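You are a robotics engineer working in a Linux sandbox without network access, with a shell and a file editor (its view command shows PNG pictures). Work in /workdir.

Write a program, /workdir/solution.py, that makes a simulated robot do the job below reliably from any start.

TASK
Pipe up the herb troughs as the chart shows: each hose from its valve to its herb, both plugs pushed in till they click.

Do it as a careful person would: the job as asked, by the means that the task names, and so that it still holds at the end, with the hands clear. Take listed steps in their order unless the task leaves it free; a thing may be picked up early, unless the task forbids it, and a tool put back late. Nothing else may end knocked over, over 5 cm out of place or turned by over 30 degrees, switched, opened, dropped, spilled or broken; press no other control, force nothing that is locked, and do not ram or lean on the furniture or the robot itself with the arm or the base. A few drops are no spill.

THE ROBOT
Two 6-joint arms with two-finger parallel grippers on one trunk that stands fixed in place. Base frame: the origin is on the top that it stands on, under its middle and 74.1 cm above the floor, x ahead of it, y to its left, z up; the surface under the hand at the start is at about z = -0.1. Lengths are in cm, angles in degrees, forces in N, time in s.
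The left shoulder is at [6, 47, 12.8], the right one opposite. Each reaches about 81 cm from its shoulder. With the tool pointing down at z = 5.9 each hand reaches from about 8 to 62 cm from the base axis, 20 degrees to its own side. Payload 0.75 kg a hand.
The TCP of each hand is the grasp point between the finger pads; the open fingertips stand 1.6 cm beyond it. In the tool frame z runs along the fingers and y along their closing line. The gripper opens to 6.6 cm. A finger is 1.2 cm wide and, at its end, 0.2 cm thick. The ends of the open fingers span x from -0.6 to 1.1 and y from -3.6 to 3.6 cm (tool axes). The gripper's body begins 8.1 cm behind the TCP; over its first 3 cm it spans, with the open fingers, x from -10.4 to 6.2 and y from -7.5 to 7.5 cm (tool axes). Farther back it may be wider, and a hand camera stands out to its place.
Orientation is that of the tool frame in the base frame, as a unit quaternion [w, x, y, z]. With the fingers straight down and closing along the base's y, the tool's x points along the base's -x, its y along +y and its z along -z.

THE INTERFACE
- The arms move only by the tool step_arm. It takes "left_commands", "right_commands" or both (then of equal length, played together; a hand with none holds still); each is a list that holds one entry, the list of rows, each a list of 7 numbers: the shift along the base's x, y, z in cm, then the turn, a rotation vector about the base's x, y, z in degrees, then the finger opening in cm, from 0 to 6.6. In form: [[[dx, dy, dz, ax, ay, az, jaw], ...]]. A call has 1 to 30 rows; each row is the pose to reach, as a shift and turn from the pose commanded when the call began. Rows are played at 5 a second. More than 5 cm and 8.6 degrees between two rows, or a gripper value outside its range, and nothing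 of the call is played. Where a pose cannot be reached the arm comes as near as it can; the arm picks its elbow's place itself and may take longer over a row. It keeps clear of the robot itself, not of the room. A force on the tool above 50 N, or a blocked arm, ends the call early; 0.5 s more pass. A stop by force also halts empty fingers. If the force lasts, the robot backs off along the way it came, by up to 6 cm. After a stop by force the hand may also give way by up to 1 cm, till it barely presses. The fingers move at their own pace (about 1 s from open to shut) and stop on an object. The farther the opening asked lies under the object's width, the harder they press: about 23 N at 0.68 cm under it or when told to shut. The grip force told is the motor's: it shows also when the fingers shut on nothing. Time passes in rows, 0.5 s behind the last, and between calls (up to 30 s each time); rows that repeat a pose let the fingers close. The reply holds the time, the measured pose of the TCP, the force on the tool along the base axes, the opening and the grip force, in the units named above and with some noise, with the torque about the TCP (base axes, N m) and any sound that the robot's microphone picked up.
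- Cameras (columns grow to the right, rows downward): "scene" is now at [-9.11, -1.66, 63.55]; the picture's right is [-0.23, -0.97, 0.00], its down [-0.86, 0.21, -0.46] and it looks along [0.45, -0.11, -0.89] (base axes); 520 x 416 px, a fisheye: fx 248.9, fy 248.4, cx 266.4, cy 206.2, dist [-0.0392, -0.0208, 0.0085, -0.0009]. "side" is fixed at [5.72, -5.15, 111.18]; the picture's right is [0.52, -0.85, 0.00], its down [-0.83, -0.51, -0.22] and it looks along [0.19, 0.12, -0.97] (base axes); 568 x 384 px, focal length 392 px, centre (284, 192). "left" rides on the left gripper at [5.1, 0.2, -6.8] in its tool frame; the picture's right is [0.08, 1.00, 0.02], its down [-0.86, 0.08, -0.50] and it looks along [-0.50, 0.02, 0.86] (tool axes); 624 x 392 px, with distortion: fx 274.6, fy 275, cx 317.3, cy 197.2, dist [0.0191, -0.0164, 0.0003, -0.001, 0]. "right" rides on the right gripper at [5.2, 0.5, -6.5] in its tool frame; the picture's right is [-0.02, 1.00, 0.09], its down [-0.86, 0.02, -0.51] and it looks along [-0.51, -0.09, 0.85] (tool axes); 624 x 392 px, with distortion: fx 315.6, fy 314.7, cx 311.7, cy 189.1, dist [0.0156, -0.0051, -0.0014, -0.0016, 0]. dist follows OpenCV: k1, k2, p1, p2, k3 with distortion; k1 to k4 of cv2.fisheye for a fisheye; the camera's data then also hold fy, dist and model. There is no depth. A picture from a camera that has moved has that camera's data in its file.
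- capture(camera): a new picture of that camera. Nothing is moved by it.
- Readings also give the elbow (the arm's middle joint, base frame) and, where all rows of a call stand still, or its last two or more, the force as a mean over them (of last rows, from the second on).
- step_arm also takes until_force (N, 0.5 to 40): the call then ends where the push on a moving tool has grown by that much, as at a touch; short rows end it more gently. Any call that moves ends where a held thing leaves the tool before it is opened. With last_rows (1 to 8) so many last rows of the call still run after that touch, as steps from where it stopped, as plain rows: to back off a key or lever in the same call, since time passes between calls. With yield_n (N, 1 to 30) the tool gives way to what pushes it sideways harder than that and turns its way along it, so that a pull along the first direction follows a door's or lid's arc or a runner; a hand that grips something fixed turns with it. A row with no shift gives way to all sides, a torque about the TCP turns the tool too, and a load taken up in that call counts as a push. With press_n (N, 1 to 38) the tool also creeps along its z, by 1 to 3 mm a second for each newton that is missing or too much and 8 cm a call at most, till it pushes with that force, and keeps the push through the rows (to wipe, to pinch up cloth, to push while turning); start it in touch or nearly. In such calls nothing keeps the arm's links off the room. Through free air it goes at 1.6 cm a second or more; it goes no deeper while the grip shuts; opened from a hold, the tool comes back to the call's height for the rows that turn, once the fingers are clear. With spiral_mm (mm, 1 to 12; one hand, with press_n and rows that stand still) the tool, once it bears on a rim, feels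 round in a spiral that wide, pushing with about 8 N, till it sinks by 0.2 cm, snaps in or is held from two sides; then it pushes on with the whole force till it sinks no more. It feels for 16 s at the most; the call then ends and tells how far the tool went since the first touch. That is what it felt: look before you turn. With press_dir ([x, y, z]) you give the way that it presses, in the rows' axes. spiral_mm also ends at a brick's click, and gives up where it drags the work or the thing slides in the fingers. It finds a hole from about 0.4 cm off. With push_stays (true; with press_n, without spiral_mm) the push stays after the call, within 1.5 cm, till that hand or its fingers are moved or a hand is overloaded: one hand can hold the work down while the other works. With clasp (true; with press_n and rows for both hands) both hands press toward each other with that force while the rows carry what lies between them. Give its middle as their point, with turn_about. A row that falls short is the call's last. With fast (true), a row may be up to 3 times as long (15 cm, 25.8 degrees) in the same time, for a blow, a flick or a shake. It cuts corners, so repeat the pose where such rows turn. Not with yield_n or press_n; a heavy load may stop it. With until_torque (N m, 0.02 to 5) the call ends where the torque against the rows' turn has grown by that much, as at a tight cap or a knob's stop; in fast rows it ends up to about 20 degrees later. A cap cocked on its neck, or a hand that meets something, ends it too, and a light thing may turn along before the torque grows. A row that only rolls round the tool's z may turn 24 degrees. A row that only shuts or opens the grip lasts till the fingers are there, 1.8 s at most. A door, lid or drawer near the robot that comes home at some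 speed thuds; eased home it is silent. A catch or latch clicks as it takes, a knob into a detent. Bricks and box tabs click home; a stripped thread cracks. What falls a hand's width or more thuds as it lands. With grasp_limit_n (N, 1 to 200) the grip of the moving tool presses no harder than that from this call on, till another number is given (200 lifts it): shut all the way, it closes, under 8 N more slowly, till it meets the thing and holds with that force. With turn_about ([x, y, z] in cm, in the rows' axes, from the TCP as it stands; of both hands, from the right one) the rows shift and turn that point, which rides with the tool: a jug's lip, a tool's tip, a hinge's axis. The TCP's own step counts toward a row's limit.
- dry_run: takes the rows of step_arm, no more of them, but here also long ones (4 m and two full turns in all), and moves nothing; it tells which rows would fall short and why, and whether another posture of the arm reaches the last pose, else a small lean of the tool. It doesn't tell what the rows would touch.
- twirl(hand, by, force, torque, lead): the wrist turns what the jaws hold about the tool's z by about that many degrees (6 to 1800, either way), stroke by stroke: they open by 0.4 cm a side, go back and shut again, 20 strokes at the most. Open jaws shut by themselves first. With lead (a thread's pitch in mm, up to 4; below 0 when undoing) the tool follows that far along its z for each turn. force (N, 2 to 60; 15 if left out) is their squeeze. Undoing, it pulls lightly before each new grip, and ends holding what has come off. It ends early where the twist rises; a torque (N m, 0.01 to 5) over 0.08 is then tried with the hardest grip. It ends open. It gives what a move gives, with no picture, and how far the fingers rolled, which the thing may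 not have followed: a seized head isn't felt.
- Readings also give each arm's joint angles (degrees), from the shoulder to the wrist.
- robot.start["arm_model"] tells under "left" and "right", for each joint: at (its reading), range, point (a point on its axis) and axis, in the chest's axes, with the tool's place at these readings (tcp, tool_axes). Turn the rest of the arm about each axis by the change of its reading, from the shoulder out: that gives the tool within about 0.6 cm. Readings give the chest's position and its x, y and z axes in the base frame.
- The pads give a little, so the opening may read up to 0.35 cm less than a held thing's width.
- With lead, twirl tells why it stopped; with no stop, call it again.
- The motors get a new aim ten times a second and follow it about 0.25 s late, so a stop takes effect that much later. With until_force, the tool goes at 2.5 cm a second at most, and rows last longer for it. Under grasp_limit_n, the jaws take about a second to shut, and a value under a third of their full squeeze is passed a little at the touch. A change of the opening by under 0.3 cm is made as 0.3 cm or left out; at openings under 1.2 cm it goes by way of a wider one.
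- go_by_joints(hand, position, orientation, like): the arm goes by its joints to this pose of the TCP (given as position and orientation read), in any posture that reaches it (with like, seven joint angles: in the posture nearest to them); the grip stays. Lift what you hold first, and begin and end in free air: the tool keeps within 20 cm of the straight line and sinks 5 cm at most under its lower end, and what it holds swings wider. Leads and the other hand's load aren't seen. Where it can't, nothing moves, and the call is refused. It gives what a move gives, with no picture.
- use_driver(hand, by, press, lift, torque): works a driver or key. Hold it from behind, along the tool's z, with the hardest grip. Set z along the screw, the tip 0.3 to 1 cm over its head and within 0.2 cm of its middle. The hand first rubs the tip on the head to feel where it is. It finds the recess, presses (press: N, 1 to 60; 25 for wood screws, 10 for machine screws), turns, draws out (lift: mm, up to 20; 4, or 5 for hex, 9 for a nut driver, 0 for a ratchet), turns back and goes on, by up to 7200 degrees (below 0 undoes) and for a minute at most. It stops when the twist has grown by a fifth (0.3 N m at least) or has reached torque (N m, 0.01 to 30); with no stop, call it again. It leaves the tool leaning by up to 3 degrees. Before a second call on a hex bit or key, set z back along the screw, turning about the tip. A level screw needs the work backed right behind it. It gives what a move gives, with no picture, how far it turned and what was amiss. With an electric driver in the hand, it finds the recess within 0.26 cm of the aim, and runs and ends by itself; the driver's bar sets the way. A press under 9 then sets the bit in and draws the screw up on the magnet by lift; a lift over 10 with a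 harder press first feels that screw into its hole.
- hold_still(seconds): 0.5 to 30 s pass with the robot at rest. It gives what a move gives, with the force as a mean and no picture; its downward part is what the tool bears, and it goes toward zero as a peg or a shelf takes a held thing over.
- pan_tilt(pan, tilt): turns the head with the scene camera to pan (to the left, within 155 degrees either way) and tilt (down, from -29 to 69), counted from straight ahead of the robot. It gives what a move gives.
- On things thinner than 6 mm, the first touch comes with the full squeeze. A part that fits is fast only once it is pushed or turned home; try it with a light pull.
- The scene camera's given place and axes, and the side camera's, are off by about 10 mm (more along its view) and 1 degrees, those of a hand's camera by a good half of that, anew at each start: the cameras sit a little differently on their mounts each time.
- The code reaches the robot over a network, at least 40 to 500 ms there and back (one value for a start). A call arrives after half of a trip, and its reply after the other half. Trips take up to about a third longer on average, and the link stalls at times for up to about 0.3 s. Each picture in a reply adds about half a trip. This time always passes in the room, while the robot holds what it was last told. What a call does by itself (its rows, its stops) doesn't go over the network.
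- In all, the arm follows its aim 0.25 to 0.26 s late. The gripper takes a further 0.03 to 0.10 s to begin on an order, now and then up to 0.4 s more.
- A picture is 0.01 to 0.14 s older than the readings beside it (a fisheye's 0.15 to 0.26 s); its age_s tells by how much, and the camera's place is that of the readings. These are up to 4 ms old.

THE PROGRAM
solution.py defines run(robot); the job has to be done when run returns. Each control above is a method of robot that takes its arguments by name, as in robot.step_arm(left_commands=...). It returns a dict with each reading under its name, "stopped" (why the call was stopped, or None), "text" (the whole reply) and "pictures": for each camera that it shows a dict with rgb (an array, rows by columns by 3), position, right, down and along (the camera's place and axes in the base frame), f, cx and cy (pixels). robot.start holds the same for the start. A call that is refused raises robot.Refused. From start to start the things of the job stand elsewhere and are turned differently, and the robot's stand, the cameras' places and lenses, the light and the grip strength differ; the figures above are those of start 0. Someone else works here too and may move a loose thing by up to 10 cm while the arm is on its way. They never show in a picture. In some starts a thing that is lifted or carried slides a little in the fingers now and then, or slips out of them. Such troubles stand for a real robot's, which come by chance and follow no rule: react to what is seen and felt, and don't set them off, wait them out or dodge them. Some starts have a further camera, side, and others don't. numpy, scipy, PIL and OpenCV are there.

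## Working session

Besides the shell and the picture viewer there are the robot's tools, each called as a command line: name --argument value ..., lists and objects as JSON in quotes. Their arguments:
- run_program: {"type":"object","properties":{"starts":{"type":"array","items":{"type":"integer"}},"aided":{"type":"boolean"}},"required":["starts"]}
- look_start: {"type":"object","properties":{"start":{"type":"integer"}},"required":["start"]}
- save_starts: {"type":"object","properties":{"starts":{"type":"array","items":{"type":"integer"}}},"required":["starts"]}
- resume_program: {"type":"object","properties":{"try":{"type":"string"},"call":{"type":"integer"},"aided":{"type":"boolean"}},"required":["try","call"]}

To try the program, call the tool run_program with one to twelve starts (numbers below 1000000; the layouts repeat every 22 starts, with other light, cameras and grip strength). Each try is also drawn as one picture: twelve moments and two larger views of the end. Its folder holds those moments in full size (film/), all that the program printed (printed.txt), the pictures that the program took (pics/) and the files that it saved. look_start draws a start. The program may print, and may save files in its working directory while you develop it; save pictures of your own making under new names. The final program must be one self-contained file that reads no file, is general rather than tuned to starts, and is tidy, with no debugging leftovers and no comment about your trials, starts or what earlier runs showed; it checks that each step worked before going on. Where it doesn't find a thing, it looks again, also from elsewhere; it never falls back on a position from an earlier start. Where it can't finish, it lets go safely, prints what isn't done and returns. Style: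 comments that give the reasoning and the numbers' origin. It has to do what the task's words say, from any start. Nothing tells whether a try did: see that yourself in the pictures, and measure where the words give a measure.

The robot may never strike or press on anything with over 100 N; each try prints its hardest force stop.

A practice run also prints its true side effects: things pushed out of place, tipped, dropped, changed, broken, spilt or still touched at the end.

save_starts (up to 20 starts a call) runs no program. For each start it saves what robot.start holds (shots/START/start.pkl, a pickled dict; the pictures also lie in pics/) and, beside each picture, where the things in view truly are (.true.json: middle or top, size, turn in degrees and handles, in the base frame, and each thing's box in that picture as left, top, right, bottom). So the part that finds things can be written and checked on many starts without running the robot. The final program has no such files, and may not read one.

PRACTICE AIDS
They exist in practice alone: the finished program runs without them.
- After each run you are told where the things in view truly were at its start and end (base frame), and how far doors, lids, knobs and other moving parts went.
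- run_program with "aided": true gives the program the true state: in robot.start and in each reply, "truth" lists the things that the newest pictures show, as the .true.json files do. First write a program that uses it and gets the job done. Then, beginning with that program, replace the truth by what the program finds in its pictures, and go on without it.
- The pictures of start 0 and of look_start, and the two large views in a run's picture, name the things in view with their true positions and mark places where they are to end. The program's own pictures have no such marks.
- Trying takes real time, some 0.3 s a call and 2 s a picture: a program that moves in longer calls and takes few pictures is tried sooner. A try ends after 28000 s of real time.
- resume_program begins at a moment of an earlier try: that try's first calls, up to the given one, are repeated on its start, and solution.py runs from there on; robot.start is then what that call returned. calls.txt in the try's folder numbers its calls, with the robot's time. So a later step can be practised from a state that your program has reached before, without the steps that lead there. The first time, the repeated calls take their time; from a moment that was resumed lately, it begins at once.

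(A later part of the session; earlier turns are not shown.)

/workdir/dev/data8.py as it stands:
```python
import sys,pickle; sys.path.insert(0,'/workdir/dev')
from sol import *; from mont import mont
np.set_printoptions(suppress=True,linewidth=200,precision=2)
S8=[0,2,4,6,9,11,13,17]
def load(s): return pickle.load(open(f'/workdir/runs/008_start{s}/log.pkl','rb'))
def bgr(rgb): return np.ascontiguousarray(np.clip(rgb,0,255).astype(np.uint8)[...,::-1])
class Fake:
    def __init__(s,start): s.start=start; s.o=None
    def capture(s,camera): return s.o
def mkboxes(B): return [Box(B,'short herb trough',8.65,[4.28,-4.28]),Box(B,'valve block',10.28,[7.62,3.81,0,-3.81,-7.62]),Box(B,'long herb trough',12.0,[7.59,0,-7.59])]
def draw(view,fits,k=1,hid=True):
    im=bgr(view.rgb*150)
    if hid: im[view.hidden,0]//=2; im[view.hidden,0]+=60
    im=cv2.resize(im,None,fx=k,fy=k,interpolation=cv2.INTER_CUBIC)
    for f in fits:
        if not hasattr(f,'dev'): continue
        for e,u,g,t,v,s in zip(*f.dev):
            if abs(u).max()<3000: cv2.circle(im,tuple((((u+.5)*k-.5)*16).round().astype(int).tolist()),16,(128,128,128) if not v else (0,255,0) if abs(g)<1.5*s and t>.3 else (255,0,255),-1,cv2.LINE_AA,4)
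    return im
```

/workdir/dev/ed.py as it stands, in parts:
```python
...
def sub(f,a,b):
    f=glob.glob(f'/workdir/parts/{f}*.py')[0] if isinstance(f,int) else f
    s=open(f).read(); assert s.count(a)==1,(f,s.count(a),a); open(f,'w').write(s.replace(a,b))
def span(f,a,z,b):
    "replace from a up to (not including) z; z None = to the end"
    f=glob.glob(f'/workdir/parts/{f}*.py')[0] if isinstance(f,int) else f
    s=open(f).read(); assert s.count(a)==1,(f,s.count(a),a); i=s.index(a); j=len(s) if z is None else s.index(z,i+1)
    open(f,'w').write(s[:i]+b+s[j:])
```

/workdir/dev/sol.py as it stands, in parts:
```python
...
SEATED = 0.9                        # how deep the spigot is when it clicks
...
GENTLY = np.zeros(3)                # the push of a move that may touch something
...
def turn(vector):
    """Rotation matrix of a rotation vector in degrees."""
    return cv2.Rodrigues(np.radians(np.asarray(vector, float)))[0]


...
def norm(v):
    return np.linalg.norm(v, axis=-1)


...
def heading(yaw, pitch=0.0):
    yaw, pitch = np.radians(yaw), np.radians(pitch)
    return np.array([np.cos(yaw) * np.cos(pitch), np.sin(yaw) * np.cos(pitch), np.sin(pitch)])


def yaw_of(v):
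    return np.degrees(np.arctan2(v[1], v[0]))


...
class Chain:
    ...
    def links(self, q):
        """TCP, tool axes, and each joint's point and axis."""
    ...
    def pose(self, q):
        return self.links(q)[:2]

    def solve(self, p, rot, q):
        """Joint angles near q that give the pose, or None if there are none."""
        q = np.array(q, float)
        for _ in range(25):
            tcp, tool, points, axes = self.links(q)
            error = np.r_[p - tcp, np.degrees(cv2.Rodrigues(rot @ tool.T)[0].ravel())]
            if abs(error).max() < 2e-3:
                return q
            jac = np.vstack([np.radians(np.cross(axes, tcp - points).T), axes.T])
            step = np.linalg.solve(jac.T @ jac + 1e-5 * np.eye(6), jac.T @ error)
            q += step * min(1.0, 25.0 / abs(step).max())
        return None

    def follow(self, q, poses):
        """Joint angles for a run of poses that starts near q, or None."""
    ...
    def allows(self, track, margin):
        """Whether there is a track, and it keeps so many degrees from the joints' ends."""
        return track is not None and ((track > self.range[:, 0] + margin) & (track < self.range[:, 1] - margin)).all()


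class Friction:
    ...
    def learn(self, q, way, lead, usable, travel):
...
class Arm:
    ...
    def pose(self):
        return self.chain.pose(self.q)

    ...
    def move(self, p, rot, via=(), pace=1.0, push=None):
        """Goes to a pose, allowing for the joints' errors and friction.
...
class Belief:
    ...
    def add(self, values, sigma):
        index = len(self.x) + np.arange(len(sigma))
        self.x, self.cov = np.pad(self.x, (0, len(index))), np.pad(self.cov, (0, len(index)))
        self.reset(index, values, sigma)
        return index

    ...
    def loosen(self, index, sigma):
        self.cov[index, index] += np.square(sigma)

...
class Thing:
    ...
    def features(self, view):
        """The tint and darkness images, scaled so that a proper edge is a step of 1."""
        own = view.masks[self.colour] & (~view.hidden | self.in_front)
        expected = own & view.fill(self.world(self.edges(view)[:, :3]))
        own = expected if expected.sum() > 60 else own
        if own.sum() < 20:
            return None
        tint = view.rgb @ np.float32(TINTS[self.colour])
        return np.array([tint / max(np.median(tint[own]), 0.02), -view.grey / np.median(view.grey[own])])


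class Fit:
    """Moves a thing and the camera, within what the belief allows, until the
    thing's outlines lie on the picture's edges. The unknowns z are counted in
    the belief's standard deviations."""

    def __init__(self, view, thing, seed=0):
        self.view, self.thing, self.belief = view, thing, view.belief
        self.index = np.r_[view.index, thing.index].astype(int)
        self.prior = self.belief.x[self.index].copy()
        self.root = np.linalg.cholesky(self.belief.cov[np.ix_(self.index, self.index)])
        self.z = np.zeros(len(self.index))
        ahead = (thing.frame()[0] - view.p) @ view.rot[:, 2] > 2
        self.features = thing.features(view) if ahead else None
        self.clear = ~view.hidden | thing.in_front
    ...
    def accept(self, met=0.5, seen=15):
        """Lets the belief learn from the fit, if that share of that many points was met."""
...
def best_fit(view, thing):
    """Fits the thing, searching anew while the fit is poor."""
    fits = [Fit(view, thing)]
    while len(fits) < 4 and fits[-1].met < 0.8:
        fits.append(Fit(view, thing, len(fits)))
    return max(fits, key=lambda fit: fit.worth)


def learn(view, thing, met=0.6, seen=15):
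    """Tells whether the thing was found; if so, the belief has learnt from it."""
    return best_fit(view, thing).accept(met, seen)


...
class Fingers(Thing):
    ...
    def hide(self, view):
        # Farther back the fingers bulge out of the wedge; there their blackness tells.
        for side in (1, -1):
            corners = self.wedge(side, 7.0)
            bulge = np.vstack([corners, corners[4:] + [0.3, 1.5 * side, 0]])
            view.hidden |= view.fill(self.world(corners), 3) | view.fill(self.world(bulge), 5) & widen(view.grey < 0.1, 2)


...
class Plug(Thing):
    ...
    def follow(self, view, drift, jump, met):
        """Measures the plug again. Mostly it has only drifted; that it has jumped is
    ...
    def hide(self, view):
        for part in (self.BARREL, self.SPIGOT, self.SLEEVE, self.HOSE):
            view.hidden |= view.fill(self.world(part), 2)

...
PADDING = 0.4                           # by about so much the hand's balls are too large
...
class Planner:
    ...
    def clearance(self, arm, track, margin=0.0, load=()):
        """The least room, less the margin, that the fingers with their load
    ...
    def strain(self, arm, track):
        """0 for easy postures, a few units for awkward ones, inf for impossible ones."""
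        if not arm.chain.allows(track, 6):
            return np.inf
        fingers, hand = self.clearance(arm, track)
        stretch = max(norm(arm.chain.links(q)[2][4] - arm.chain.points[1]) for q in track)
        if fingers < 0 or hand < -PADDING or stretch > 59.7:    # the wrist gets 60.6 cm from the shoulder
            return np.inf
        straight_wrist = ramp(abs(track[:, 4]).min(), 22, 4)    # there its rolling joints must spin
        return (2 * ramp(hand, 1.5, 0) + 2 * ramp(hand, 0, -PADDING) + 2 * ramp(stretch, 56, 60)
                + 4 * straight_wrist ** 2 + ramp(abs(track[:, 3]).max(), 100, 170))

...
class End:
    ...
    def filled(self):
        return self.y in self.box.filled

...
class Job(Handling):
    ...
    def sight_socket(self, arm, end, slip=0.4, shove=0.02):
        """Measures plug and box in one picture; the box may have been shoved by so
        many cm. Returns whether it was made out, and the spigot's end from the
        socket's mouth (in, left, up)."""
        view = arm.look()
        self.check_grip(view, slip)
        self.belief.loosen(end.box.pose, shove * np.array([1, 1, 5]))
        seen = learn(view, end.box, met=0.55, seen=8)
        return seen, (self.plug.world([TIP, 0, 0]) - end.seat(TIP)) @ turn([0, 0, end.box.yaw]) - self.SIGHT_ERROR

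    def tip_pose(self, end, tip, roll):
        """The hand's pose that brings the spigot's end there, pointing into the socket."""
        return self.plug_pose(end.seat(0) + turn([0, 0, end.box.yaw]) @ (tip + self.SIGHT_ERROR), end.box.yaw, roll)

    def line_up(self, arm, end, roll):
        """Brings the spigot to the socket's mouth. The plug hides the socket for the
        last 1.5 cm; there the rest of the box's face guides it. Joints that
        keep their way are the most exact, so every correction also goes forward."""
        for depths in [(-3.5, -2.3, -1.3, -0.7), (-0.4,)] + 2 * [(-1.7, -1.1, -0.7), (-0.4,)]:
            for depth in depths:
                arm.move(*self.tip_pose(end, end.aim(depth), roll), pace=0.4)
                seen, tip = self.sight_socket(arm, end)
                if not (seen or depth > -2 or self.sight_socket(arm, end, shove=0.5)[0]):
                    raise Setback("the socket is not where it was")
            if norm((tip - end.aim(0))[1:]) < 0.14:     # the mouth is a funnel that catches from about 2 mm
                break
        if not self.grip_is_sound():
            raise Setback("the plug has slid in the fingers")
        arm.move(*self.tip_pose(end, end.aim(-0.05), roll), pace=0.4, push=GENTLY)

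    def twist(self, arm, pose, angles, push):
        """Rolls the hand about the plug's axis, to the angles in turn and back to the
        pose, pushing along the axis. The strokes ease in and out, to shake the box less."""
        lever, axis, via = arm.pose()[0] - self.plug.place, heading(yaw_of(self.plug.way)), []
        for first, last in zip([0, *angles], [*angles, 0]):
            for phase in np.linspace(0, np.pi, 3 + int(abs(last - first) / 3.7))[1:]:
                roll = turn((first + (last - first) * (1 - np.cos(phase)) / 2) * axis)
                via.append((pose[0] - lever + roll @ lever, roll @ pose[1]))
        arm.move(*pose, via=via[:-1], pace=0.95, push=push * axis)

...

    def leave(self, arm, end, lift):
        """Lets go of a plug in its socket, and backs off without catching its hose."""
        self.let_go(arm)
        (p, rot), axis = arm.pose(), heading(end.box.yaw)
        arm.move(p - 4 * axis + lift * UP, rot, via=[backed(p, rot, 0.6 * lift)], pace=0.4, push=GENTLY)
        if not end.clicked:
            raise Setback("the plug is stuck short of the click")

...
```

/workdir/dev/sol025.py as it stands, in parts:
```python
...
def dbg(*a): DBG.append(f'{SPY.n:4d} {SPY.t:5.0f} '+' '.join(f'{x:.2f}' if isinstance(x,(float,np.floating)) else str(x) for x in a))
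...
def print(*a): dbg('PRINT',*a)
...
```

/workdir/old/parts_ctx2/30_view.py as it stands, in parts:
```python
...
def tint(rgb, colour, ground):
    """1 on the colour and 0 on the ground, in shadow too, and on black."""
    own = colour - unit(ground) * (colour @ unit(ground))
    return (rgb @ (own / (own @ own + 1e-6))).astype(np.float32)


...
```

```bash
cd /workdir && cat parts/40_things.py; cat dev/t_job.py dev/b.sh dev/x.sh dev/xo.sh dev/t_x.py dev/sum.py dev/d.sh
```

```text
# ---------------------------------------------------------------------------
# The things
# ---------------------------------------------------------------------------
def cuboid(xs, ys, zs):
    return np.array(list(itertools.product(xs, ys, zs)), float)


def circle(x, radius, y=0.0, z=0.0):
    """Points round a circle that faces along x."""
    angles = np.linspace(0, 2 * np.pi, 32, endpoint=False)
    return np.c_[np.full(32, x), y + radius * np.cos(angles), z + radius * np.sin(angles)]


def rounded(corners, radius):
    """Points on a cuboid whose edges are rounded off."""
    octant = unit(cuboid(*[[0, 0.45, 1]] * 3)[1:])
    return (corners[:, None] + radius * (octant - 1) * np.sign(corners - corners.mean(axis=0))[:, None]).reshape(-1, 3)


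class Fingers(Thing):
    """An arm's own fingertips, which show how its camera sits on the hand."""

    colour, index, in_front = "black", [], True

    def __init__(self, arm):
        self.frame, self.gap = arm.pose, arm.opening / 2 + 0.02

    def wedge(self, side, length):
        """A finger's last cm: its end, 1 by 0.15 cm, and how it grows from there."""
        end = np.array([[-0.4, 0, 0], [0.6, 0, 0], [0.6, 0.15, 0], [-0.4, 0.15, 0]]) + [0, self.gap, FINGER_END]
        growth = np.array([[-0.295, 0.075, -1], [0.21, 0.075, -1], [0.21, 0.434, -1], [-0.295, 0.434, -1]])
        return np.vstack([end, end + length * growth]) * [1, side, 1]

    def edges(self, view):
        edges = np.vstack([self.outline(view, TINT, self.wedge(side, 4.3), 90) for side in (1, -1)])
        return edges[edges[:, 2] > FINGER_END - 4]

    def features(self, view):
        return np.array([-view.grey, -view.grey])

    def hide(self, view):
        # Farther back the fingers bulge out of the wedge; there their blackness tells.
        for side in (1, -1):
            corners = self.wedge(side, 7.0)
            bulge = np.vstack([corners, corners[4:] + [0.3, 1.5 * side, 0]])
            view.hidden |= view.fill(self.world(corners), 3) | view.fill(self.world(bulge), 5) & widen(view.grey < 0.1, 2)


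class Box(Thing):
    """The valve block or a trough. Its frame stands on the table under its
    middle, with x pointing the way that plugs go in."""

    in_front = False

    def __init__(self, belief, name, half_length, sockets):
        self.belief, self.name, self.half_length, self.sockets = belief, name, half_length, sockets
        self.is_trough = name != "valve block"
        self.colour = "clay" if self.is_trough else "green"
        self.pose = belief.add(0, np.ones(3))
        self.index = np.r_[self.pose, belief.room]
        self.filled, self.labels = set(), {}        # by the socket's y
        self.marks = np.zeros((0, 6))               # points on the digits' edges, and the way into the paint
        if self.is_trough:
            self.body = cuboid(4.57 * SIGNS, half_length * SIGNS, [0.3, 9.19])
            plants = [cuboid([-3, 3], y + 3 * SIGNS, [9, 14]) for y in sockets]
            self.bulk = [cuboid(4.7 * SIGNS, (half_length + 0.2) * SIGNS, [0, 9.3]), *plants]
        else:       # the green part, which fills the front half of a grey foot
            self.body = rounded(cuboid([-FACE, 0.05], half_length * SIGNS, [2.09, 8.17]), 0.23)
            handles = cuboid([-4.0, -0.4], 8.5 * SIGNS, [8, 10])
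            self.bulk = [self.body, cuboid(4.8 * SIGNS, (half_length + 0.7) * SIGNS, [0, 2.2]), handles]

    def frame(self):
        x, y, yaw = self.belief.x[self.pose]
        return np.array([x, y, self.belief.table]), self.belief.size * turn([0, 0, yaw])

    @property
    def yaw(self):
        return self.belief.x[self.pose[2]]

    def edges(self, view):
        edges = [self.outline(view, TINT, self.body, 70)]
        if view.arm is None:    # the scene camera shows no finer detail
            return edges[0]
        for y in self.sockets:
            if y not in self.filled:
                edges.append(self.outline(view, DARK, circle(-FACE, HOLE_R, y, SOCKET_Z), 12))
            if y not in self.filled and self.is_trough:
                edges.append(self.outline(view, TINT, circle(-FACE, DISC_R, y, SOCKET_Z), 20, -1))
            if self.is_trough:
                label = cuboid([-FACE], y + LABEL_HALF[0] * SIGNS, LABEL_Z + LABEL_HALF[1] * SIGNS)
                edges.append(self.outline(view, TINT, label, 24, -1))
        if len(self.marks):
            points, inward = self.marks[:, :3], self.marks[:, 3:]
            normals = unit(view.project(self.world(points + 0.01 * inward)) - view.project(self.world(points)))
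            edges.append(np.c_[points, normals, np.full(len(points), DARK)])
        return np.vstack(edges)

    def locate(self, view, allowed):
        """Looks for the box among the allowed pixels of a scene picture, unless it
        still shows best where it was. Tells whether it was found."""
        stayed = Fit(view, self).met
        if stayed > 0.8:
            return True
        patches = blobs(widen(view.masks[self.colour] & allowed, 2), 300)[:2]
        before, sigma, guesses = (self.belief.x.copy(), self.belief.cov.copy()), [2.5, 2.5, 14], []
        for pixels, yaw in itertools.product(patches, range(-75, 76, 25)):
            place = view.on_level(pixels, self.belief.table + 5).mean(axis=0)
            self.belief.reset(self.pose, [*(place - self.body[:, 0].mean() * heading(yaw))[:2], yaw], sigma)
            fit = Fit(view, self)
            if abs(fit.values(self.pose)[2]) < 88:      # from afar its back looks like its front
                guesses.append((fit.met, *fit.values(self.pose)))
        if guesses and max(guesses)[0] > stayed + 0.1:
            self.belief.reset(self.pose, max(guesses)[1:], sigma)
            if learn(view, self):
                return True
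        self.belief.x, self.belief.cov = before
        return stayed > 0.6

    def read_labels(self, view):
        for y in set(self.sockets) - set(self.labels):
            half, ink = ((2.65, 0.65), -1) if self.is_trough else ((0.8, 0.75), 1)
            label = lettering(view, self, -FACE, y - half[0] * SIGNS, LABEL_Z, half[1], ink)
            if label is not None:
                self.labels[y] = label
                if not self.is_trough:
                    self.trace_digit(view, y)

    def trace_digit(self, view, y):
        """Notes a digit's outline: between the fingers it is often all that shows of the block."""
        steps = np.linspace(-0.72, 0.72, 60)
        field = cuboid([-FACE], y + steps, LABEL_Z + steps).reshape(60, 60, 3)
        patch = blur(view.sample(view.grey, self.world(field)), 1.0)
        paint = np.uint8(patch > np.percentile(patch, [20, 97]).mean())
        j, i = np.vstack(cv2.findContours(paint, cv2.RETR_LIST, cv2.CHAIN_APPROX_NONE)[0])[::10, 0].T
        inward = unit(np.dstack([0 * patch, *np.gradient(patch)]))
        self.marks = np.vstack([self.marks, np.c_[field[i, j], inward[i, j]]])


class Plug(Thing):
    """The plug that is being worked on, lying in the room or held by an arm.
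    Its frame is at the barrel's middle, with x towards the spigot."""

    BARREL = np.vstack([circle(way * (BODY_HALF - bevel), BODY_R - 0.08 + bevel) for way in SIGNS for bevel in (0, 0.08)])
    SPIGOT = np.vstack([circle(BODY_HALF, SPIGOT_R), circle(TIP - 0.1, SPIGOT_R)])
    SLEEVE = np.vstack([circle(-BODY_HALF, SLEEVE_R), circle(-TIP, SLEEVE_END_R)])
    HOSE = np.vstack([circle(-TIP, SLEEVE_END_R), circle(-TIP - 2, 2 * HOSE_R)])

    def __init__(self, belief):
        self.belief, self.colour, self.arm = belief, None, None
        self.pose = belief.add(0, np.ones(5))       # place, yaw and pitch
        self.index = np.r_[self.pose, belief.room]

    def expect(self, colour, place, yaw, sigma=(0.6, 0.6, 0.4, 10, 5)):
        """Starts from a rough sighting. The plug may rest on a hose or another plug."""
        self.colour, self.arm = colour, None
        self.belief.reset(self.pose, [*(place - self.belief.table * UP), yaw, 0], sigma)

    def take(self, arm):
        """From now on the plug rides with the hand, whose pads have centred and squared it."""
        (place, axes), (p, rot) = self.frame(), arm.pose()
        x, _, z = (place - p) @ rot
        way = axes[:, 0] @ rot @ TOOL_DOWN
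        self.arm = arm
        self.belief.reset(self.pose, [x, 0, z, 180 * (way[0] < 0), pitch_of(way)], [0.2, 0.07, 0.2, 1.0, 4])

    def follow(self, view, drift, jump, met):
        """Measures the plug again. Mostly it has only drifted; that it has jumped is
        believed only if this fits clearly better. Tells whether it was made out."""
        self.belief.loosen(self.pose, drift)
        fit, steady = best_fit(view, self), self.belief.cov.copy()
        if fit.met < 0.8:
            self.belief.loosen(self.pose, jump)
            jumped = best_fit(view, self)
            if jumped.met > fit.met + 0.08 and jumped.worth > fit.worth + 3:
                fit = jumped
            else:
                self.belief.cov = steady
        return fit.accept(met, 8)

    def hide(self, view):
        for part in (self.BARREL, self.SPIGOT, self.SLEEVE, self.HOSE):
            view.hidden |= view.fill(self.world(part), 2)

    @property
    def in_front(self):
        return self.arm is not None

    @property
    def place(self):
        return self.frame()[0]

    @property
    def way(self):
        return unit(self.frame()[1][:, 0])

    @property
    def tilt(self):
        """The tilt of the hand that holds it, when the plug is level."""
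        return -self.belief.x[self.pose[4]]

    def frame(self):
        *place, yaw, pitch = self.belief.x[self.pose]
        axes = self.belief.size * turn([0, 0, yaw]) @ turn([0, -pitch, 0])
        if self.arm is None:
            return place + self.belief.table * UP, axes
        p, rot = self.arm.pose()
        return p + rot @ place, rot @ TOOL_DOWN @ axes

    def edges(self, view):
        return np.vstack([self.outline(view, TINT, self.BARREL, 50, beside=[self.SLEEVE, self.HOSE]),
                          self.outline(view, TINT, self.SLEEVE, 30, -1, beside=[self.HOSE], before=[self.BARREL]),
                          self.outline(view, DARK, self.SLEEVE, 24, beside=[self.HOSE, self.BARREL]),
                          self.outline(view, DARK, self.SPIGOT, 10, beside=[self.BARREL])])

    def features(self, view):
        """In the fingers' shadow the barrel is a third as bright, so contrast is judged locally."""
        features = super().features(view)
        if features is not None:
            features[TINT] /= np.clip(blur(cv2.dilate(blur(features[TINT], 1), np.ones((15, 15))), 2), 0.4, 1)
        return features


class Chart(Thing):
    """The chart. Its frame is at the middle of its lower edge, with x into the board."""

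    colour, in_front = "blue", False
    HALF, HEIGHT, RAISED, LEAN = 21.45, 30.5, 12.6, 12.0
    HEADER = cuboid([0], HALF * SIGNS, [25.7, HEIGHT])
    ROWS = 4.2 + 4.07 * np.arange(4, -1, -1)
    SWATCHES, DIGITS, WORDS = (9.9, -5.6), (18.3, 14.2), (-8.45, -20.6)     # places along y

    def __init__(self, belief):
        self.belief = belief
        self.pose = belief.add(0, np.ones(4))
        self.index = np.r_[self.pose, belief.room]

    def frame(self):
        x, y, z, yaw = self.belief.x[self.pose]
        return np.array([x, y, self.belief.table + z]), turn([0, 0, yaw]) @ turn([0, self.LEAN, 0])

    def edges(self, view):
        swatches = [cuboid([0], y + 2.3 * SIGNS, z + 1.1 * SIGNS) for y in self.SWATCHES for z in self.ROWS]
        return np.vstack([self.outline(view, 0, self.HEADER, 80), *(self.outline(view, 1, s, 8) for s in swatches)])

    def features(self, view):
        return np.array([-view.grey, np.ptp(view.rgb, axis=2)])     # the header is dark, the swatches coloured

    def locate(self, view):
        """The header is the largest dark patch in front of the back wall."""
        height = self.belief.table + self.RAISED + 27.5
        for pixels in blobs((view.grey < 0.5) & view.fill(cuboid([45, 90], [-35, 35], [height])), 80)[:3]:
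            x, y, _ = view.on_level([pixels.mean(axis=0)], height)[0]
            self.belief.reset(self.pose, [x - 5.8, y, self.RAISED, 0], [3, 3, 0.3, 5])
            if learn(view, self):
                return True
        return False

    def read(self, view):
        """Each row's colour, and the pictures of its valve number and its herb."""
        shares = [[view.sample(view.masks[colour], self.world(cuboid([0], self.SWATCHES, z + 0.4 * SIGNS))).mean()
                   for colour in COLOURS] for z in self.ROWS]
        colours = [COLOURS[k] for k in linear_sum_assignment(shares, maximize=True)[1]]
        digits = [lettering(view, self, 0, self.DIGITS, z + 0.35, 2.0) for z in self.ROWS]
        words = [lettering(view, self, 0, self.WORDS, z + 0.3, 2.0) for z in self.ROWS]
        return colours, digits, words


def lettering(view, thing, x, ys, z, half_height, ink=-1):
    """The print in a field of a thing's face, cut to its own extent and brought to
    a common size; None if any of the field is hidden. ink is 1 for light print."""
    down, across = np.linspace(z + half_height, z - half_height, 40), np.linspace(*ys, 120)
    field = thing.world(cuboid([x], across, down).reshape(120, 40, 3).swapaxes(0, 1))
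    if view.sample(~view.hidden, field).min() < 0.99:
        return None
    patch = ink * view.sample(view.grey, field)
    patch -= np.percentile(patch, 20)
    inked = patch > 0.5 * np.percentile(patch, 97)
    rows, columns = np.flatnonzero(inked.mean(axis=1) > 0.08), np.flatnonzero(inked.mean(axis=0) > 0.06)
    if len(rows) < 5 or len(columns) < 5:
        return None
    patch = patch[rows[0]:rows[-1] + 1, columns[0]:columns[-1] + 1]
    patch = blur(cv2.resize(patch, (48, 16), interpolation=cv2.INTER_AREA), 1.0).ravel()
    return unit(patch - patch.mean())


def trace_hose(view, ground, place, yaw, length):
    """Follows the hose from a plug by a beam search for the blackest gently bent
    line. Returns its points, half a centimetre apart, and their blackness."""
    black = np.where(ground, ramp(view.rgb.max(axis=2), 0.55, 0.3), 0.3)      # what is hidden may be hose
    black = blur(black, 0.15 * view.f[0] / norm(place - view.p))
    paths = np.r_[(place - TIP * heading(yaw))[:2], view.belief.table + 0.4][None, None]
    ways, scores, bends = np.radians([yaw + 180.0]), np.zeros(1), np.radians([0, -5, 5, -12, 12, -22, 22])
    for _ in range(int(2 * length)):
        parent, bend = np.divmod(np.arange(len(ways) * len(bends)), len(bends))
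        ways = ways[parent] + bends[bend]
        ends = paths[parent, -1] + 0.5 * np.c_[np.cos(ways), np.sin(ways), 0 * ways]
        scores = scores[parent] + view.sample(black, ends) - 4 * bends[bend] ** 2
        # Of paths that end alike only the best goes on.
        order = np.argsort(-scores)
        kept = order[np.sort(np.unique(np.c_[8 * ends, 12 * ways][order].round(), axis=0, return_index=True)[1])[:200]]
        paths, ways, scores = np.hstack([paths[parent[kept]], ends[kept, None]]), ways[kept], scores[kept]
    return paths[0], view.sample(black, paths[0])


def find_plugs(view, colour, allowed, most=2):
    """Loose plugs of a colour among the allowed pixels, the clearest first, as
    (place, yaw). A plug is a barrel of colour with a black hose behind it."""
    mask, tint = view.masks[colour] & allowed, view.rgb @ np.float32(TINTS[colour])
    if colour == "white":   # it differs from the table round it by its brightness alone, most of all in blue
        window = (21, 21) if view.fisheye else (121, 121)
        around = cv2.blur(mask * tint, window) / (cv2.blur(np.float32(mask), window) + 1e-3)
        tint = 2.5 * (tint / (around + 1e-3) - 1.1)
    paint = mask * np.clip(tint / 0.5, 0, 1)
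    pixels = np.argwhere(cv2.blur(paint, (3, 3)) > 0.6)[:, ::-1]
    if len(pixels) == 0:
        return []
    places = view.on_level(pixels[::1 + len(pixels) // 800], view.belief.table + BODY_R + 0.1)
    yaws = np.arange(-180, 180, 10)
    turns = np.array([turn([0, 0, yaw]).T for yaw in yaws])

    def mean(image, points):
        return view.sample(image, places[:, None, None] + points @ turns).mean(axis=-1)

    rim = np.vstack([cuboid([-0.8, 0, 0.8], 1.25 * SIGNS, [0]), cuboid(2.1 * SIGNS, 0.5 * SIGNS, [0])])
    dark = allowed * np.clip((0.85 - view.rgb.max(axis=2)) / 0.4, 0, 1)
    score = (mean(paint, cuboid([-1, -0.5, 0, 0.5, 1], [-0.35, 0, 0.35], [0])) - 0.7 * mean(paint, rim)
             + 0.6 * mean(dark, cuboid(np.linspace(-3.8, -1.9, 5), [0], [-0.15]))
             - 0.25 * mean(dark, cuboid([3.0, 3.5, 4.0], [0], [-0.3])))
    found = []
    while len(found) < most and score.max() > 0.7:      # a clear plug scores about 1.4
        k, way = np.unravel_index(score.argmax(), score.shape)
        found.append((places[k], yaws[way]))
        offsets = (places - places[k]) @ turns[way].T
        score[(abs(offsets[:, 0]) < 2.2) & (abs(offsets[:, 1]) < 1.1)] = 0
    return found




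# ---- dev hooks
OV=None
def hook(cls,name,before=None,after=None):
    f=getattr(cls,name)
    def g(*a,**k):
        if before: before(*a,**k)
        r=f(*a,**k)
        if after:
            try: after(r,*a,**k)
            except Exception as e: dbg('hookerr',name,repr(e))
        return r
    setattr(cls,name,g)
def perr(P):
    if not t_plugs(P.colour): return ''
    at,ax=P.frame(); tp,td=t_near(P.colour,at); ax=square_up(ax)
    return f'err {(at-tp)@ax} yaw {wrap(yaw_of(ax[:,0])-yaw_of(td)):.0f} pitch {pitch_of(ax[:,0]):.0f}/{pitch_of(td):.0f}'
def berr(b):
    t_boxes(); k=b.name[0]
    if k not in TB: return ''
    return f'err {np.r_[b.frame()[0]-TB[k]["c"],b.yaw-TB[k]["yaw"]]} size {b.belief.size:.3f}/{TB[k]["s"]:.3f}'
def a_accept(r,fit,*a,**k):
    th=fit.thing; name=getattr(th,'name',type(th).__name__)
    extra=perr(th) if isinstance(th,Plug) else berr(th) if isinstance(th,Box) else ''
    if isinstance(th,Plug) and th.arm: extra=f'held {th.belief.x[th.pose]} '+extra
    dbg('      fit',f'p{SPY.pic}',name,'ok' if r else 'NO',f'{fit.met:.2f}/{fit.seen:.0f} z{norm(fit.z):.1f}',extra)
    if OV: OV(fit)
hook(Fit,'accept',after=a_accept)
hook(Job,'grip',before=lambda j,arm,t,*a,**k:dbg('PICK',arm.name,j.plug.colour,j.belief.x[j.plug.pose],*a,t),after=lambda r,j,arm,*a,**k:dbg('  gripped',arm.opening,j.belief.x[j.plug.pose]))
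hook(Job,'connect',before=lambda j,arm,e:dbg(' CONNECT',e,e.y,j.approach(arm,e,j.plug.tilt)))
hook(Job,'reseat',before=lambda j,e:dbg(' CONNECT',e,e.y,'CHECK reseat'))
ROLL=[0]
hook(Job,'line_up',before=lambda j,arm,e,roll:ROLL.append(roll))
hook(Job,'work_in',before=lambda j,arm,e,ro:dbg('  work_in roll',ro),after=lambda r,j,arm,e,ro:dbg('  work_in ->',r if e.clicked or not r else 'Stuck'))
hook(Job,'twist',before=lambda j,arm,pose,angles,push:dbg('    twist',angles,float(push)))
hook(Job,'lay_down',before=lambda *a,**k:dbg(' LAY DOWN'))
hook(Job,'way_in',after=lambda r,j,v:dbg(' WAY',j.plug.colour,f'p{SPY.pic}',np.array(r)))
hook(Job,'plan_pull',after=lambda r,j,v,e:dbg(' PULL',f'p{SPY.pic}',e,r and (r[0].name,r[1][0],r[2][0])))
hook(Arm,'set_jaw',after=lambda r,a,jaw:jaw==0 and dbg('   shut',a.opening))
hook(Job,'search',before=lambda j,e:dbg('CHECK search',e))
hook(Job,'fetch',before=lambda j,e,p,a:dbg('FETCH',e,p))
hook(Job,'measure_depth',after=lambda r,j,e:dbg('DEPTH' if r is not None and r>.7 else 'CHECK depth',e,r))
hook(Job,'survey',before=lambda j,arm,b:dbg('SURVEY',arm.name,b.name))
hook(Job,'prepare',after=lambda r,j:dbg('ENDS' if [e.y for e in j.ends]==[7.62,3.81,0,-3.81,-7.62,-4.28,7.59,4.28,0,-7.59] else 'CHECK ENDS',[(e.colour[0],e.box.name[0],e.y) for e in j.ends]))
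hook(Job,'candidates',after=lambda r,j:dbg('CANDS',f'p{SPY.pic}',' '.join(f'{o[1].colour[0]}{o[1].box.name[0]}({o[2][0]:.0f},{o[2][1]:.0f},{o[3]:.0f})' for o in r)))
def a_sight(r,j,arm,end,*a,**k):
    s=''; t_boxes(); key=end.box.name[0]
    if key in TB and t_plugs(j.plug.colour):
        tp,td=t_near(j.plug.colour,j.plug.frame()[0]); so,yaw=t_socket(key,end.y)
        fresh=any(t['name'][0]==key and t['name'] in NOM for t in SPY.truth)
        s=f'true {(tp+td*TIP*TB[key]["s"]-so)@turn([0,0,yaw])} yaw {wrap(yaw_of(td)-yaw):.0f} pitch {pitch_of(td):.0f}'+('' if fresh else ' (stale)')
    dbg('    sight',r[1],'' if r[0] else 'unseen',s)
hook(Job,'sight_socket',after=a_sight)
def a_move(r,arm,p,rot,*a,**k):
    at,ax=arm.pose(); q=arm.chain.solve(p,rot,arm.q)
    if norm(at-p)>MOVE_TOL and k.get('push') is None: dbg('     moveerr',arm.name[0],at-p,'dq',arm.q-q,'q',arm.q.round(0))
MOVE_TOL=float(__import__('os').environ.get('MOVE_TOL',0.6))
hook(Arm,'move',after=a_move)
def test(robot): return _run(robot)
#!/bin/bash
/workdir/dev/build.sh dev/aid.py dev/t_job.py
#!/bin/bash
/workdir/dev/build.sh dev/aid.py dev/t_job.py dev/blob.py ${1:-dev/t_x.py}
#!/bin/bash
# shows the newest (resumed) run's output and renames its folder
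d=$(ls -d /workdir/runs/* | tail -1); grep -h -v -E "${1:- fit | sight |moveerr}" $d/dbg.txt | cut -c1-220; [[ $d == *start* ]] && mv $d ${d/_start/_x}; true
def test(robot):
    j=restore(robot); e=the_end(j,'ov'); arm=j.plug.arm
    j.line_up(arm,e,40); j.work_in(arm,e,40)
"""sum.py RUNNO: short summary of each start of a run"""
import sys,glob,re
for d in sorted(glob.glob(f'/workdir/runs/{int(sys.argv[1]):03d}_start*'),key=lambda d:int(d.split('start')[-1])):
    L=open(d+'/dbg.txt').read().split('\n'); s=int(d.split('start')[-1])
    ok=sum('work_in -> True' in l for l in L); no=sum('work_in -> False' in l for l in L)
    print(f'== {s} (L{s%22}) in {ok} miss {no} picks',sum(' PICK' in l for l in L),'pulls',sum(' PULL' in l for l in L),[l for l in L if 'END cpu' in l][0][:10])
    last=None
    for k,l in enumerate(L):
        if 'PRINT' in l or 'STOPPED' in l or 'REFUSED' in l or 'LEFT [\'' in l or 'hookerr' in l or re.match(r'\S*(Error|Setback)',l) or 'heard' in l and 'snap' not in l or 'CHECK' in l:
            if l[10:]!=last: print('  ',l[:4],l[10:150].replace('PRINT ','').replace('the ','') if l[:4].strip().isdigit() else l[:150])
            last=l[10:]
#!/bin/bash
# d.sh START from to [pattern to drop]
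d=$(ls -d /workdir/runs/*_start$1 | tail -1)
awk -v a=$2 -v b=$3 '$1>=a && $1<=b' $d/dbg.txt | grep -v -E "${4:-XXXX}" | sed -E 's/^ *([0-9]+) +[0-9]+ /\1 /; s/ +/ /g; s/ size [0-9.\/]+//; s/\[ /[/g; s/([^0-9])0\./\1./g; s/ fit//; s/ trough| block//; s/pitch/p/; s/yaw/y/' | cut -c1-150
```

```bash
cd /workdir && for d in runs/023_start* runs/025_start*; do echo $d $(grep -c ' sight ' $d/dbg.txt) $(grep ' sight ' $d/dbg.txt | grep -c unseen); done; cat runs/032_x39/dbg.txt | grep -v -E " fit " | cut -c1-170; cat dev/ed.py; cat dev/aid.py | head -80
```

```text
runs/023_start22 386 0
runs/023_start28 97 0
runs/023_start31 159 0
runs/023_start33 137 0
runs/023_start35 79 0
runs/023_start39 93 0
runs/025_start22 0 0
runs/025_start28 110 0
runs/025_start39 302 23
   2   179     sight [-3.46  0.19 -0.11]  true [-3.68  0.27 -0.12] yaw -1 pitch 0
   4   181     sight [-2.47 -0.07 -0.47]  true [-2.62  0.04 -0.42] yaw -1 pitch 0
   6   182     sight [-1.36  0.06 -0.06]  true [-1.49  0.2  -0.02] yaw 0 pitch 0
   8   184     sight [-0.76 -0.04 -0.02]  true [-0.93  0.05 -0.02] yaw 0 pitch 0
   9   185   work_in roll 40
  10   185     sight [-0.15  0.05  0.09]  true [-0.29  0.11  0.08] yaw 0 pitch 0
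  10   185     twist [ 8 -8  8 -8] 2.00
  13   193     sight [ 0.01 -0.06  0.02]  true [-0.01  0.1   0.04] yaw 0 pitch -1
  13   193     twist [-8  8 -8  8] 2.00
  16   201     sight [-0.06 -0.04  0.06]  true [-0.01  0.1   0.04] yaw 0 pitch -1
  16   201     twist [ 8 -8  8 -8] 2.50
  19   209     sight [ 0.03 -0.12  0.02]  true [-0.01  0.    0.04] yaw 1 pitch -1
  19   209     twist [-8  8 -8  8] 3.00
  22   218     sight [ 0.14 -0.03  0.01]  true [0.06 0.03 0.04] yaw 0 pitch -1
  22   218     twist [ 10 -22] 3.00
  22   218 PRINT the orange plug at the valve block: a pose is out of the right arm's reach
  22   218   work_in -> False
  22   218 END cpu 1.49 pics 9
import glob
def sub(f,a,b):
    f=glob.glob(f'/workdir/parts/{f}*.py')[0] if isinstance(f,int) else f
    s=open(f).read(); assert s.count(a)==1,(f,s.count(a),a); open(f,'w').write(s.replace(a,b))
def span(f,a,z,b):
    "replace from a up to (not including) z; z None = to the end"
    f=glob.glob(f'/workdir/parts/{f}*.py')[0] if isinstance(f,int) else f
    s=open(f).read(); assert s.count(a)==1,(f,s.count(a),a); i=s.index(a); j=len(s) if z is None else s.index(z,i+1)
    open(f,'w').write(s[:i]+b+s[j:])
NOM={'short herb trough':17.3,'long herb trough':24.0,'valve block':20.57}
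def t_plugs(colour,truth=None):
    return [(np.array(t['centre']),heading(t['yaw']+90,t['tilt']-90)) for t in (truth or SPY.truth) if t['name']==colour+' hose plug']
def t_near(colour,p,truth=None): return min(t_plugs(colour,truth),key=lambda t:norm(t[0]-p))
TB={}
def t_boxes():
    for t in SPY.truth:
        if t['name'] in NOM: TB[t['name'][0]]=dict(c=np.r_[t['centre'][:2],t['foot_top_z'][0]],yaw=wrap(t['yaw']+90),s=t['size'][0]/NOM[t['name']],tilt=t['tilt'])
    return TB
def t_socket(k,u):
    b=TB[k]; return b['c']+b['s']*turn([0,0,b['yaw']])@[-FACE,u,SOCKET_Z],b['yaw']
```

```bash
cd /workdir && cp -r parts dev/parts_032 && python3 - <<'E'
import sys; sys.path.insert(0,'dev')
from ed import *
sub(20,'''    def solve(self, p, rot, q):''','''    def stretch(self, q):
        """How far the wrist is from the shoulder: 60.6 cm with a straight elbow."""
        points = self.links(q)[2]
        return norm(points[4] - points[1])

    def solve(self, p, rot, q):''')
sub(50,'''        stretch = max(norm(arm.chain.links(q)[2][4] - arm.chain.points[1]) for q in track)
        if fingers < 0 or hand < -PADDING or stretch > 59.7:    # the wrist gets 60.6 cm from the shoulder
''','''        stretch = max(map(arm.chain.stretch, track))
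        if fingers < 0 or hand < -PADDING or stretch > 59.7:
''')
E
cd dev && cat fake.py | head -50; python3 - <<'E'
import sys; sys.path.insert(0,'/workdir/dev')
import pickle,numpy as np
s=pickle.load(open('/workdir/shots/0/start.pkl','rb'))
print(np.array(s['arm_model']['left']['point']).round(2)); print(np.array(s['arm_model']['left']['axis']).round(2))
E
```

```text
import sys,time,glob,os; sys.path.insert(0,'/workdir/dev')
from data8 import *
def layouts():
    f='/workdir/dev/layouts.pkl'; LY=pickle.load(open(f,'rb')) if os.path.exists(f) else {}
    for d in sorted(glob.glob('/workdir/runs/*_start*')):
        s=int(d.split('start')[-1])%22
        if s in LY or int(d.split('/')[-1][:3])<21 or not os.path.exists(d+'/log.pkl'): continue
        B={}
        for e in pickle.load(open(d+'/log.pkl','rb'))['log'][:50]:
            for t in e.get('o',{}).get('truth',[]):
                if t['name'] in('short herb trough','long herb trough','valve block'): B[t['name'][0]]=(t['centre'],wrap(t['yaw']+90),t['size'])
        if len(B)==3: LY[s]=B
    pickle.dump(LY,open(f,'wb')); return LY
LY=layouts()
CH={0:(53.9,2.5),2:(60,0),3:(60.9,1.4),4:(58.6,1.9),5:(59,-1.2),6:(61.6,-2.2),7:(61.5,5.4),8:(59.1,3.8),9:(62,-1.5),10:(61.9,1.8),11:(56.9,1.2),13:(49.6,4.5),14:(59.5,0),15:(54.8,2.6),16:(56.7,4.6),17:(61.2,3),18:(57.6,11),20:(56.4,-2.8),21:(60,-3.3)}
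def job(s):
    rb=Fake(pickle.load(open(f'/workdir/shots/{s}/start.pkl','rb'))); J=Job(rb); L=LY[s%22]; b=J.belief
    for box in J.boxes: c,y,size=L[box.name[0]]; b.x[box.pose]=[c[0],c[1],y]
    b.x[b.room]=[-.4,L['l'][2][0]/24.]
    b.x[J.chart.pose]=[*CH.get(s%22,(57.5,0)),12.6,0]
    l,sh,v=J.boxes
    J.ends=[End(c,v,y) for c,y in zip(COLOURS,v.sockets)]+[End(c,*e) for c,e in zip(COLOURS,[(sh,-4.28),(l,7.59),(sh,4.28),(l,0.),(l,-7.59)])]
    return J
[[ 6.   47.   -4.8 ]
 [ 6.   47.    0.  ]
 [ 6.   47.    0.  ]
 [15.26 35.15 26.64]
 [27.45 19.56 29.51]
 [33.54 11.76 30.95]
 [33.46 11.87 20.48]]
[[ 0.    0.   -1.  ]
 [ 0.79  0.62  0.  ]
 [ 0.    0.    0.  ]
 [ 0.79  0.62  0.  ]
 [-0.61  0.78 -0.14]
 [ 0.79  0.62  0.  ]
 [ 0.01 -0.01  1.  ]]
```

```bash
cd /workdir && python3 - <<'E'
import sys; sys.path.insert(0,'dev')
from ed import *
span(60,'    def twist(self, arm, pose, angles, push):','    def leave(self, arm, end, lift):','''    def twist(self, arm, pose, most, push):
        """Rolls the hand about the plug's axis and back to the pose, to either side by
        as much of most degrees as there is room for, and pushes along the axis.
        The strokes ease in and out, to shake the box less."""
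        def rolled(angle):
            return pose[0] - lever + turn(angle * axis) @ lever, turn(angle * axis) @ pose[1]

        def is_free(angle):
            track = arm.chain.follow(arm.q, [pose, rolled(angle / 2), rolled(angle)])
            return (arm.chain.allows(track, 6) and arm.chain.stretch(track[-1]) < 60.2
                    and (abs(angle) < 7 or self.planner.clearance(arm, track[-1:])[1] > 0))

        lever, axis, via = arm.pose()[0] - self.plug.place, heading(yaw_of(self.plug.way)), []
        angles = [next(filter(is_free, way * np.arange(abs(most), 0, -4)), 0) for way in np.sign([most, -most])]
        angles *= 1 + int(np.ptp(angles) < 25)
        for first, last in zip([0, *angles], [*angles, 0]):
            phases = np.linspace(0, np.pi, 3 + int(abs(last - first) / 3.7))[1:]
            via += map(rolled, first + (last - first) * (1 - np.cos(phases)) / 2)
        arm.move(*pose, via=via[:-1], pace=0.95, push=push * axis)

    def press_home(self, arm, end, roll):
        """Twists the plug to and fro under a light push until it clicks; tells whether it did.

        A straight push takes about 15 N. A box may give way at half of that, and
        once it has slid by half a centimetre it goes on sliding at 3 N; the other
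        hand cannot reach the troughs to hold them. Twisted, the plug creeps in at
        2 to 5 N. So the push grows only while the plug sticks and the box stands.
        """
        push, deepest, hand = 2.0, -1.0, arm.pose()[0]
        seat = first_seat = end.seat()
        for step in range(45):
            seen, tip = self.sight_socket(arm, end, slip=1.0, shove=0.04 + 0.5 * norm(arm.pose()[0] - hand))
            inside, shoved, hand = tip[0] > 0.1, norm(end.seat() - first_seat), arm.pose()[0]
            missed = norm(tip[1:]) > 0.4 or not inside and (push > (5.5 if tip[0] > -0.1 else 3.5) or shoved > 0.8)
            if missed or not seen or shoved > 2.0 or tip[0] > SEATED + 0.3 or tip[0] > SEATED - 0.1 and push > 7:
                break
            if (end.seat() - seat) @ heading(end.box.yaw) > 0.17:
                push, seat = max(push - 1.5, 1.5), end.seat()
            elif tip[0] < deepest + 0.03:
                push += 0.5 if push < 4 else 0.3
            deepest = max(deepest, tip[0])
            # Once the socket holds the spigot's end, the hand lines up with that, or it would wedge it.
            aim = tip + [0.05, 0, 0] if inside else end.aim(0.1)
            self.twist(arm, self.tip_pose(end, aim, roll), (22 if inside else 8) * (-1) ** step, push)
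            if arm.heard_click:
                break
        return arm.heard_click

    def draw_out(self, arm, end):
        """Twists the plug out again, since a plain pull would drag the box along.
        Returns how deep it still is."""
        p = arm.pose()[0]
        for _ in range(12):
            depth = self.sight_socket(arm, end, slip=1.0, shove=0.1 + 0.5 * norm(arm.pose()[0] - p))[1][0]
            (p, rot), axis = arm.pose(), heading(end.box.yaw)
            if depth < 0.1:
                arm.move(p - 3 * axis, rot, pace=0.3, push=GENTLY)
                return depth - 3
            self.twist(arm, (p - 0.05 * axis, rot), 22, -2.5)
        return depth

    def work_in(self, arm, end, roll):
        """Works the lined-up plug in. Tells whether it is in the socket now, clicked or stuck."""
        arm.heard_click = False
        try:
            # Should a click go unheard, the plug is deep and withstands a pull.
            depth = SEATED if self.press_home(arm, end, roll) else self.draw_out(arm, end)
            end.clicked = depth > SEATED - 0.2
        except Setback as setback:      # leave it, rather than drag the box about by it
            print(f"{end}: {setback}")
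            depth = (self.plug.place - end.seat(0.2)) @ heading(end.box.yaw)
            end.clicked = arm.heard_click
        if end.clicked or depth > 0:
            end.box.filled.add(end.y)
        else:
            end.box.filled.discard(end.y)
        return end.filled

''')
sub(60,'''        self.belief.loosen(end.box.pose, shove * np.array([1, 1, 5]))
        seen = learn(view, end.box, met=0.55, seen=8)
''','''        seen = end.box.follow(view, shove * np.array([1, 1, 5]), [0.5, 0.5, 2.5], met=0.55)
''')
sub(60,'''                if not (seen or depth > -2 or self.sight_socket(arm, end, shove=0.5)[0]):
''','''                if depth < -2 and not seen:
''')
E
grep -h "fit p.* \(valve block\|long trough\|short trough\)" runs/025_start28/dbg.txt runs/023_start3[139]/dbg.txt | awk '{for(i=1;i<=NF;i++) if($i ~ /^[01]\.[0-9]+\//){split($i,a,"/"); h[int(a[1]*10)]++; break}} END{for(k=0;k<=10;k++) print k/10, h[k]}'
```

```text
0 
0.1 
0.2 
0.3 
0.4 
0.5 1
0.6 9
0.7 47
0.8 96
0.9 374
1 49
```

```bash
cd /workdir && python3 - <<'E'
import sys; sys.path.insert(0,'dev')
from ed import *
span(40,'    def follow(self, view, drift, jump, met):','    def hide(self, view):\n        for part in (self.BARREL','')
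sub(30,'''        return np.array([tint / max(np.median(tint[own]), 0.02), -view.grey / np.median(view.grey[own])])
''','''        return np.array([tint / max(np.median(tint[own]), 0.02), -view.grey / np.median(view.grey[own])])

    def follow(self, view, drift, jump, met):
        """Measures the thing again. Mostly it has only drifted; that it has jumped is
        believed only if this fits clearly better. Tells whether it was made out."""
        view.belief.loosen(self.pose, drift)
        fit, steady = best_fit(view, self), view.belief.cov.copy()
        if fit.met < 0.8:
            view.belief.loosen(self.pose, jump)
            jumped = best_fit(view, self)
            if jumped.met > fit.met + 0.08 and jumped.worth > fit.worth + 3:
                fit = jumped
            else:
                view.belief.cov = steady
        return fit.accept(met, 8)
''')
sub('/workdir/dev/t_job.py',"dbg('    twist',angles,float(push))","dbg('    twist',int(angles),float(push))")
E
dev/d.sh 28 425 470 " fit " | head -50
```

```text
426 sight [-.68 -.07 . ] true [-.65 .02 -.14] y 0 p 1
426 work_in roll 0
431 sight [.34 -.02 .06] true [.42 .08 -.04] y 0 p 1
431 twist [25, -25] 2.50
433 sight [.51 -.02 .08] true [.51 .08 -.04] y -1 p 1
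433 twist [25, -25] 2.50
435 sight [.61 -.02 .08] true [.74 .07 -.04] y -1 p 1
435 twist [25, -25] 2.50
437 sight [.71 -.02 .07] true [.74 .07 -.04] y -1 p 1
437 twist [25, -25] 2.50
438 heard snap
438 work_in -> True
444 CANDS p169 rv(42,24,10) rs(44,39,10)
444 FETCH the red plug at the valve [41.6 24.08 .26]
446 WAY red p170 [.24 2.5 5.5 ]
450 PULL p171 the red plug at the valve ('left', array([36.66, 23.32, .9 ]), array([30.67, 23.58, .9 ]))
450 PRINT the red plug at the valve: the left arm finds no free way
453 CANDS p172 rs(44,39,10) rv(42,24,10)
453 FETCH the red plug at the short [43.6 39.07 .25]
455 WAY red p173 [. . .]
455 PICK left red [43.37 39.08 .72 12.64 .78] .00 28
467 shut 1.31
467 gripped 1.31 [.28 . 1.04 . -27.73]
470 CONNECT the red plug at the short -4.28 (np.float64(.0), np.int64(0), 3.0)
```

```bash
cd /workdir && cat dev/state.py; cat dev/build.sh; cat dev/devlog.py | head -90
```

```text
"""state.py RUNDIR CALL: freezes the Job's state after that call into dev/blob.py (use restore(robot) in a resumed test)"""
import sys,base64,zlib,copy; sys.path.insert(0,'/workdir/dev')
from replay import *
d=rundir(sys.argv[1]); n=int(sys.argv[2]); m=module(d+'/solution.py'); J=[]
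init=m.Job.__init__
def i2(s,r): J.append(s); init(s,r)
m.Job.__init__=i2
S={}
def freeze():
    j=J[0]; pick=lambda o,ks:{k:copy.deepcopy(getattr(o,k)) for k in ks.split() if hasattr(o,k)}
    st={k:v for k,v in R.start.items() if k not in('text',)}; st['pictures']={c:{a:b for a,b in p.items() if a!='rgb'} for c,p in st['pictures'].items()}
    S.update(start=st,x=j.belief.x.copy(),cov=j.belief.cov.copy(),arms=[(pick(a,'way q_read aim jaw opening table_colour bias'),pick(a.friction,'state cov')) for a in j.arms],
      boxes=[pick(b,'filled labels marks') for b in j.boxes],ends=[(e.colour,j.boxes.index(e.box),e.y,pick(e,'clicked pulled setbacks misses')) for e in j.ends],
      plug=(j.plug.colour,j.plug.arm and j.plug.arm.name),TB=m.TB,truth=m.SPY.truth)
class R2(Replay):
    def __getattr__(s,k):
        f=Replay.__getattr__(s,k)
        def g(**kw):
            if s.k>=n: freeze(); raise Done()
            return f(**kw)
        return g
R=R2(d)
try: m.run(R)
except Done: pass
open('/workdir/dev/blob.py','w').write('BLOB='+repr(base64.b64encode(zlib.compress(pickle.dumps(S))))+'''
def restore(robot):
    import base64,zlib,pickle
    S=pickle.loads(zlib.decompress(base64.b64decode(BLOB))); robot.start=S['start']; j=Job(robot); robot.truth=S['truth']; TB.update(S['TB'])
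    n=len(S['x']); j.belief.x[:n]=S['x']; j.belief.cov[:n,:n]=S['cov']
    for a,(u,v) in zip(j.arms,S['arms']): a.__dict__.update(u); a.friction.__dict__.update(v)
    for b,u in zip(j.boxes,S['boxes']): b.__dict__.update(u)
    for c,k,y,u in S['ends']: j.ends.append(End(c,j.boxes[k],y)); j.ends[-1].__dict__.update(u)
    j.plug.colour=S['plug'][0]; j.plug.arm=S['plug'][1] and j.arms[S['plug'][1]=='right']
    return j
def the_end(j,s): return [e for e in j.ends if e.colour[0]+e.box.name[0]==s][0]
''')
print('ok',S['plug'])
#!/bin/bash
cd /workdir; cat parts/*.py > dev/sol.py
if [ -n "$1" ]; then cat dev/sol.py $* dev/devlog.py > solution.py; else cp dev/sol.py solution.py; fi
python3 -m py_compile solution.py


# ---- dev logging
import pickle as _pk, time as _tm, traceback as _tb
np.set_printoptions(suppress=True,linewidth=200,precision=2)
LOG=[]; DBG=[]
def dbg(*a): DBG.append(f'{SPY.n:4d} {SPY.t:5.0f} '+' '.join(f'{x:.2f}' if isinstance(x,(float,np.floating)) else str(x) for x in a))
class Spy:
    def __init__(s,r):
        s.r=r; s.start=r.start; s.Refused=r.Refused; s.truth=r.start.get('truth',[]); s.n=0; s.t=0; s.pic=0
    def __getattr__(s,k):
        def f(**kw):
            s.n+=1
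            try: o=getattr(s.r,k)(**kw)
            except s.Refused as e:
                LOG.append(dict(n=s.n,call=k,kw=kw,refused=str(e))); dbg('REFUSED',k,e); raise
            s.truth=o.get('truth',s.truth); s.t=o.get('time',s.t)
            keep={a:b for a,b in o.items() if a not in('text','pictures')}
            if k=='capture':
                s.pic+=1; keep['pic']=s.pic; keep['pictures']={c:{a:b for a,b in p.items() if a!='rgb'} for c,p in o['pictures'].items()}
            if o.get('stopped'): dbg('STOPPED',o['stopped'])
            if o.get('heard'): dbg('   heard',o['heard'])
            LOG.append(dict(n=s.n,call=k,kw=kw,o=keep)); return o
        return f
_print=print
def print(*a): dbg('PRINT',*a)
_run=globals().get('run')
def run(robot):
    global SPY
    SPY=Spy(robot); t0=_tm.process_time()
    try: test(SPY)
    except Exception: dbg(_tb.format_exc()); _print('EXC')
    dbg('END cpu',_tm.process_time()-t0,'pics',SPY.pic)
    if not getattr(robot,'replay',0)==1:
        _pk.dump(dict(start=dict(robot.start),log=LOG),open('log.pkl','wb')); open('dbg.txt','w').write('\n'.join(DBG)+'\n'); _print(' '*3000)
```

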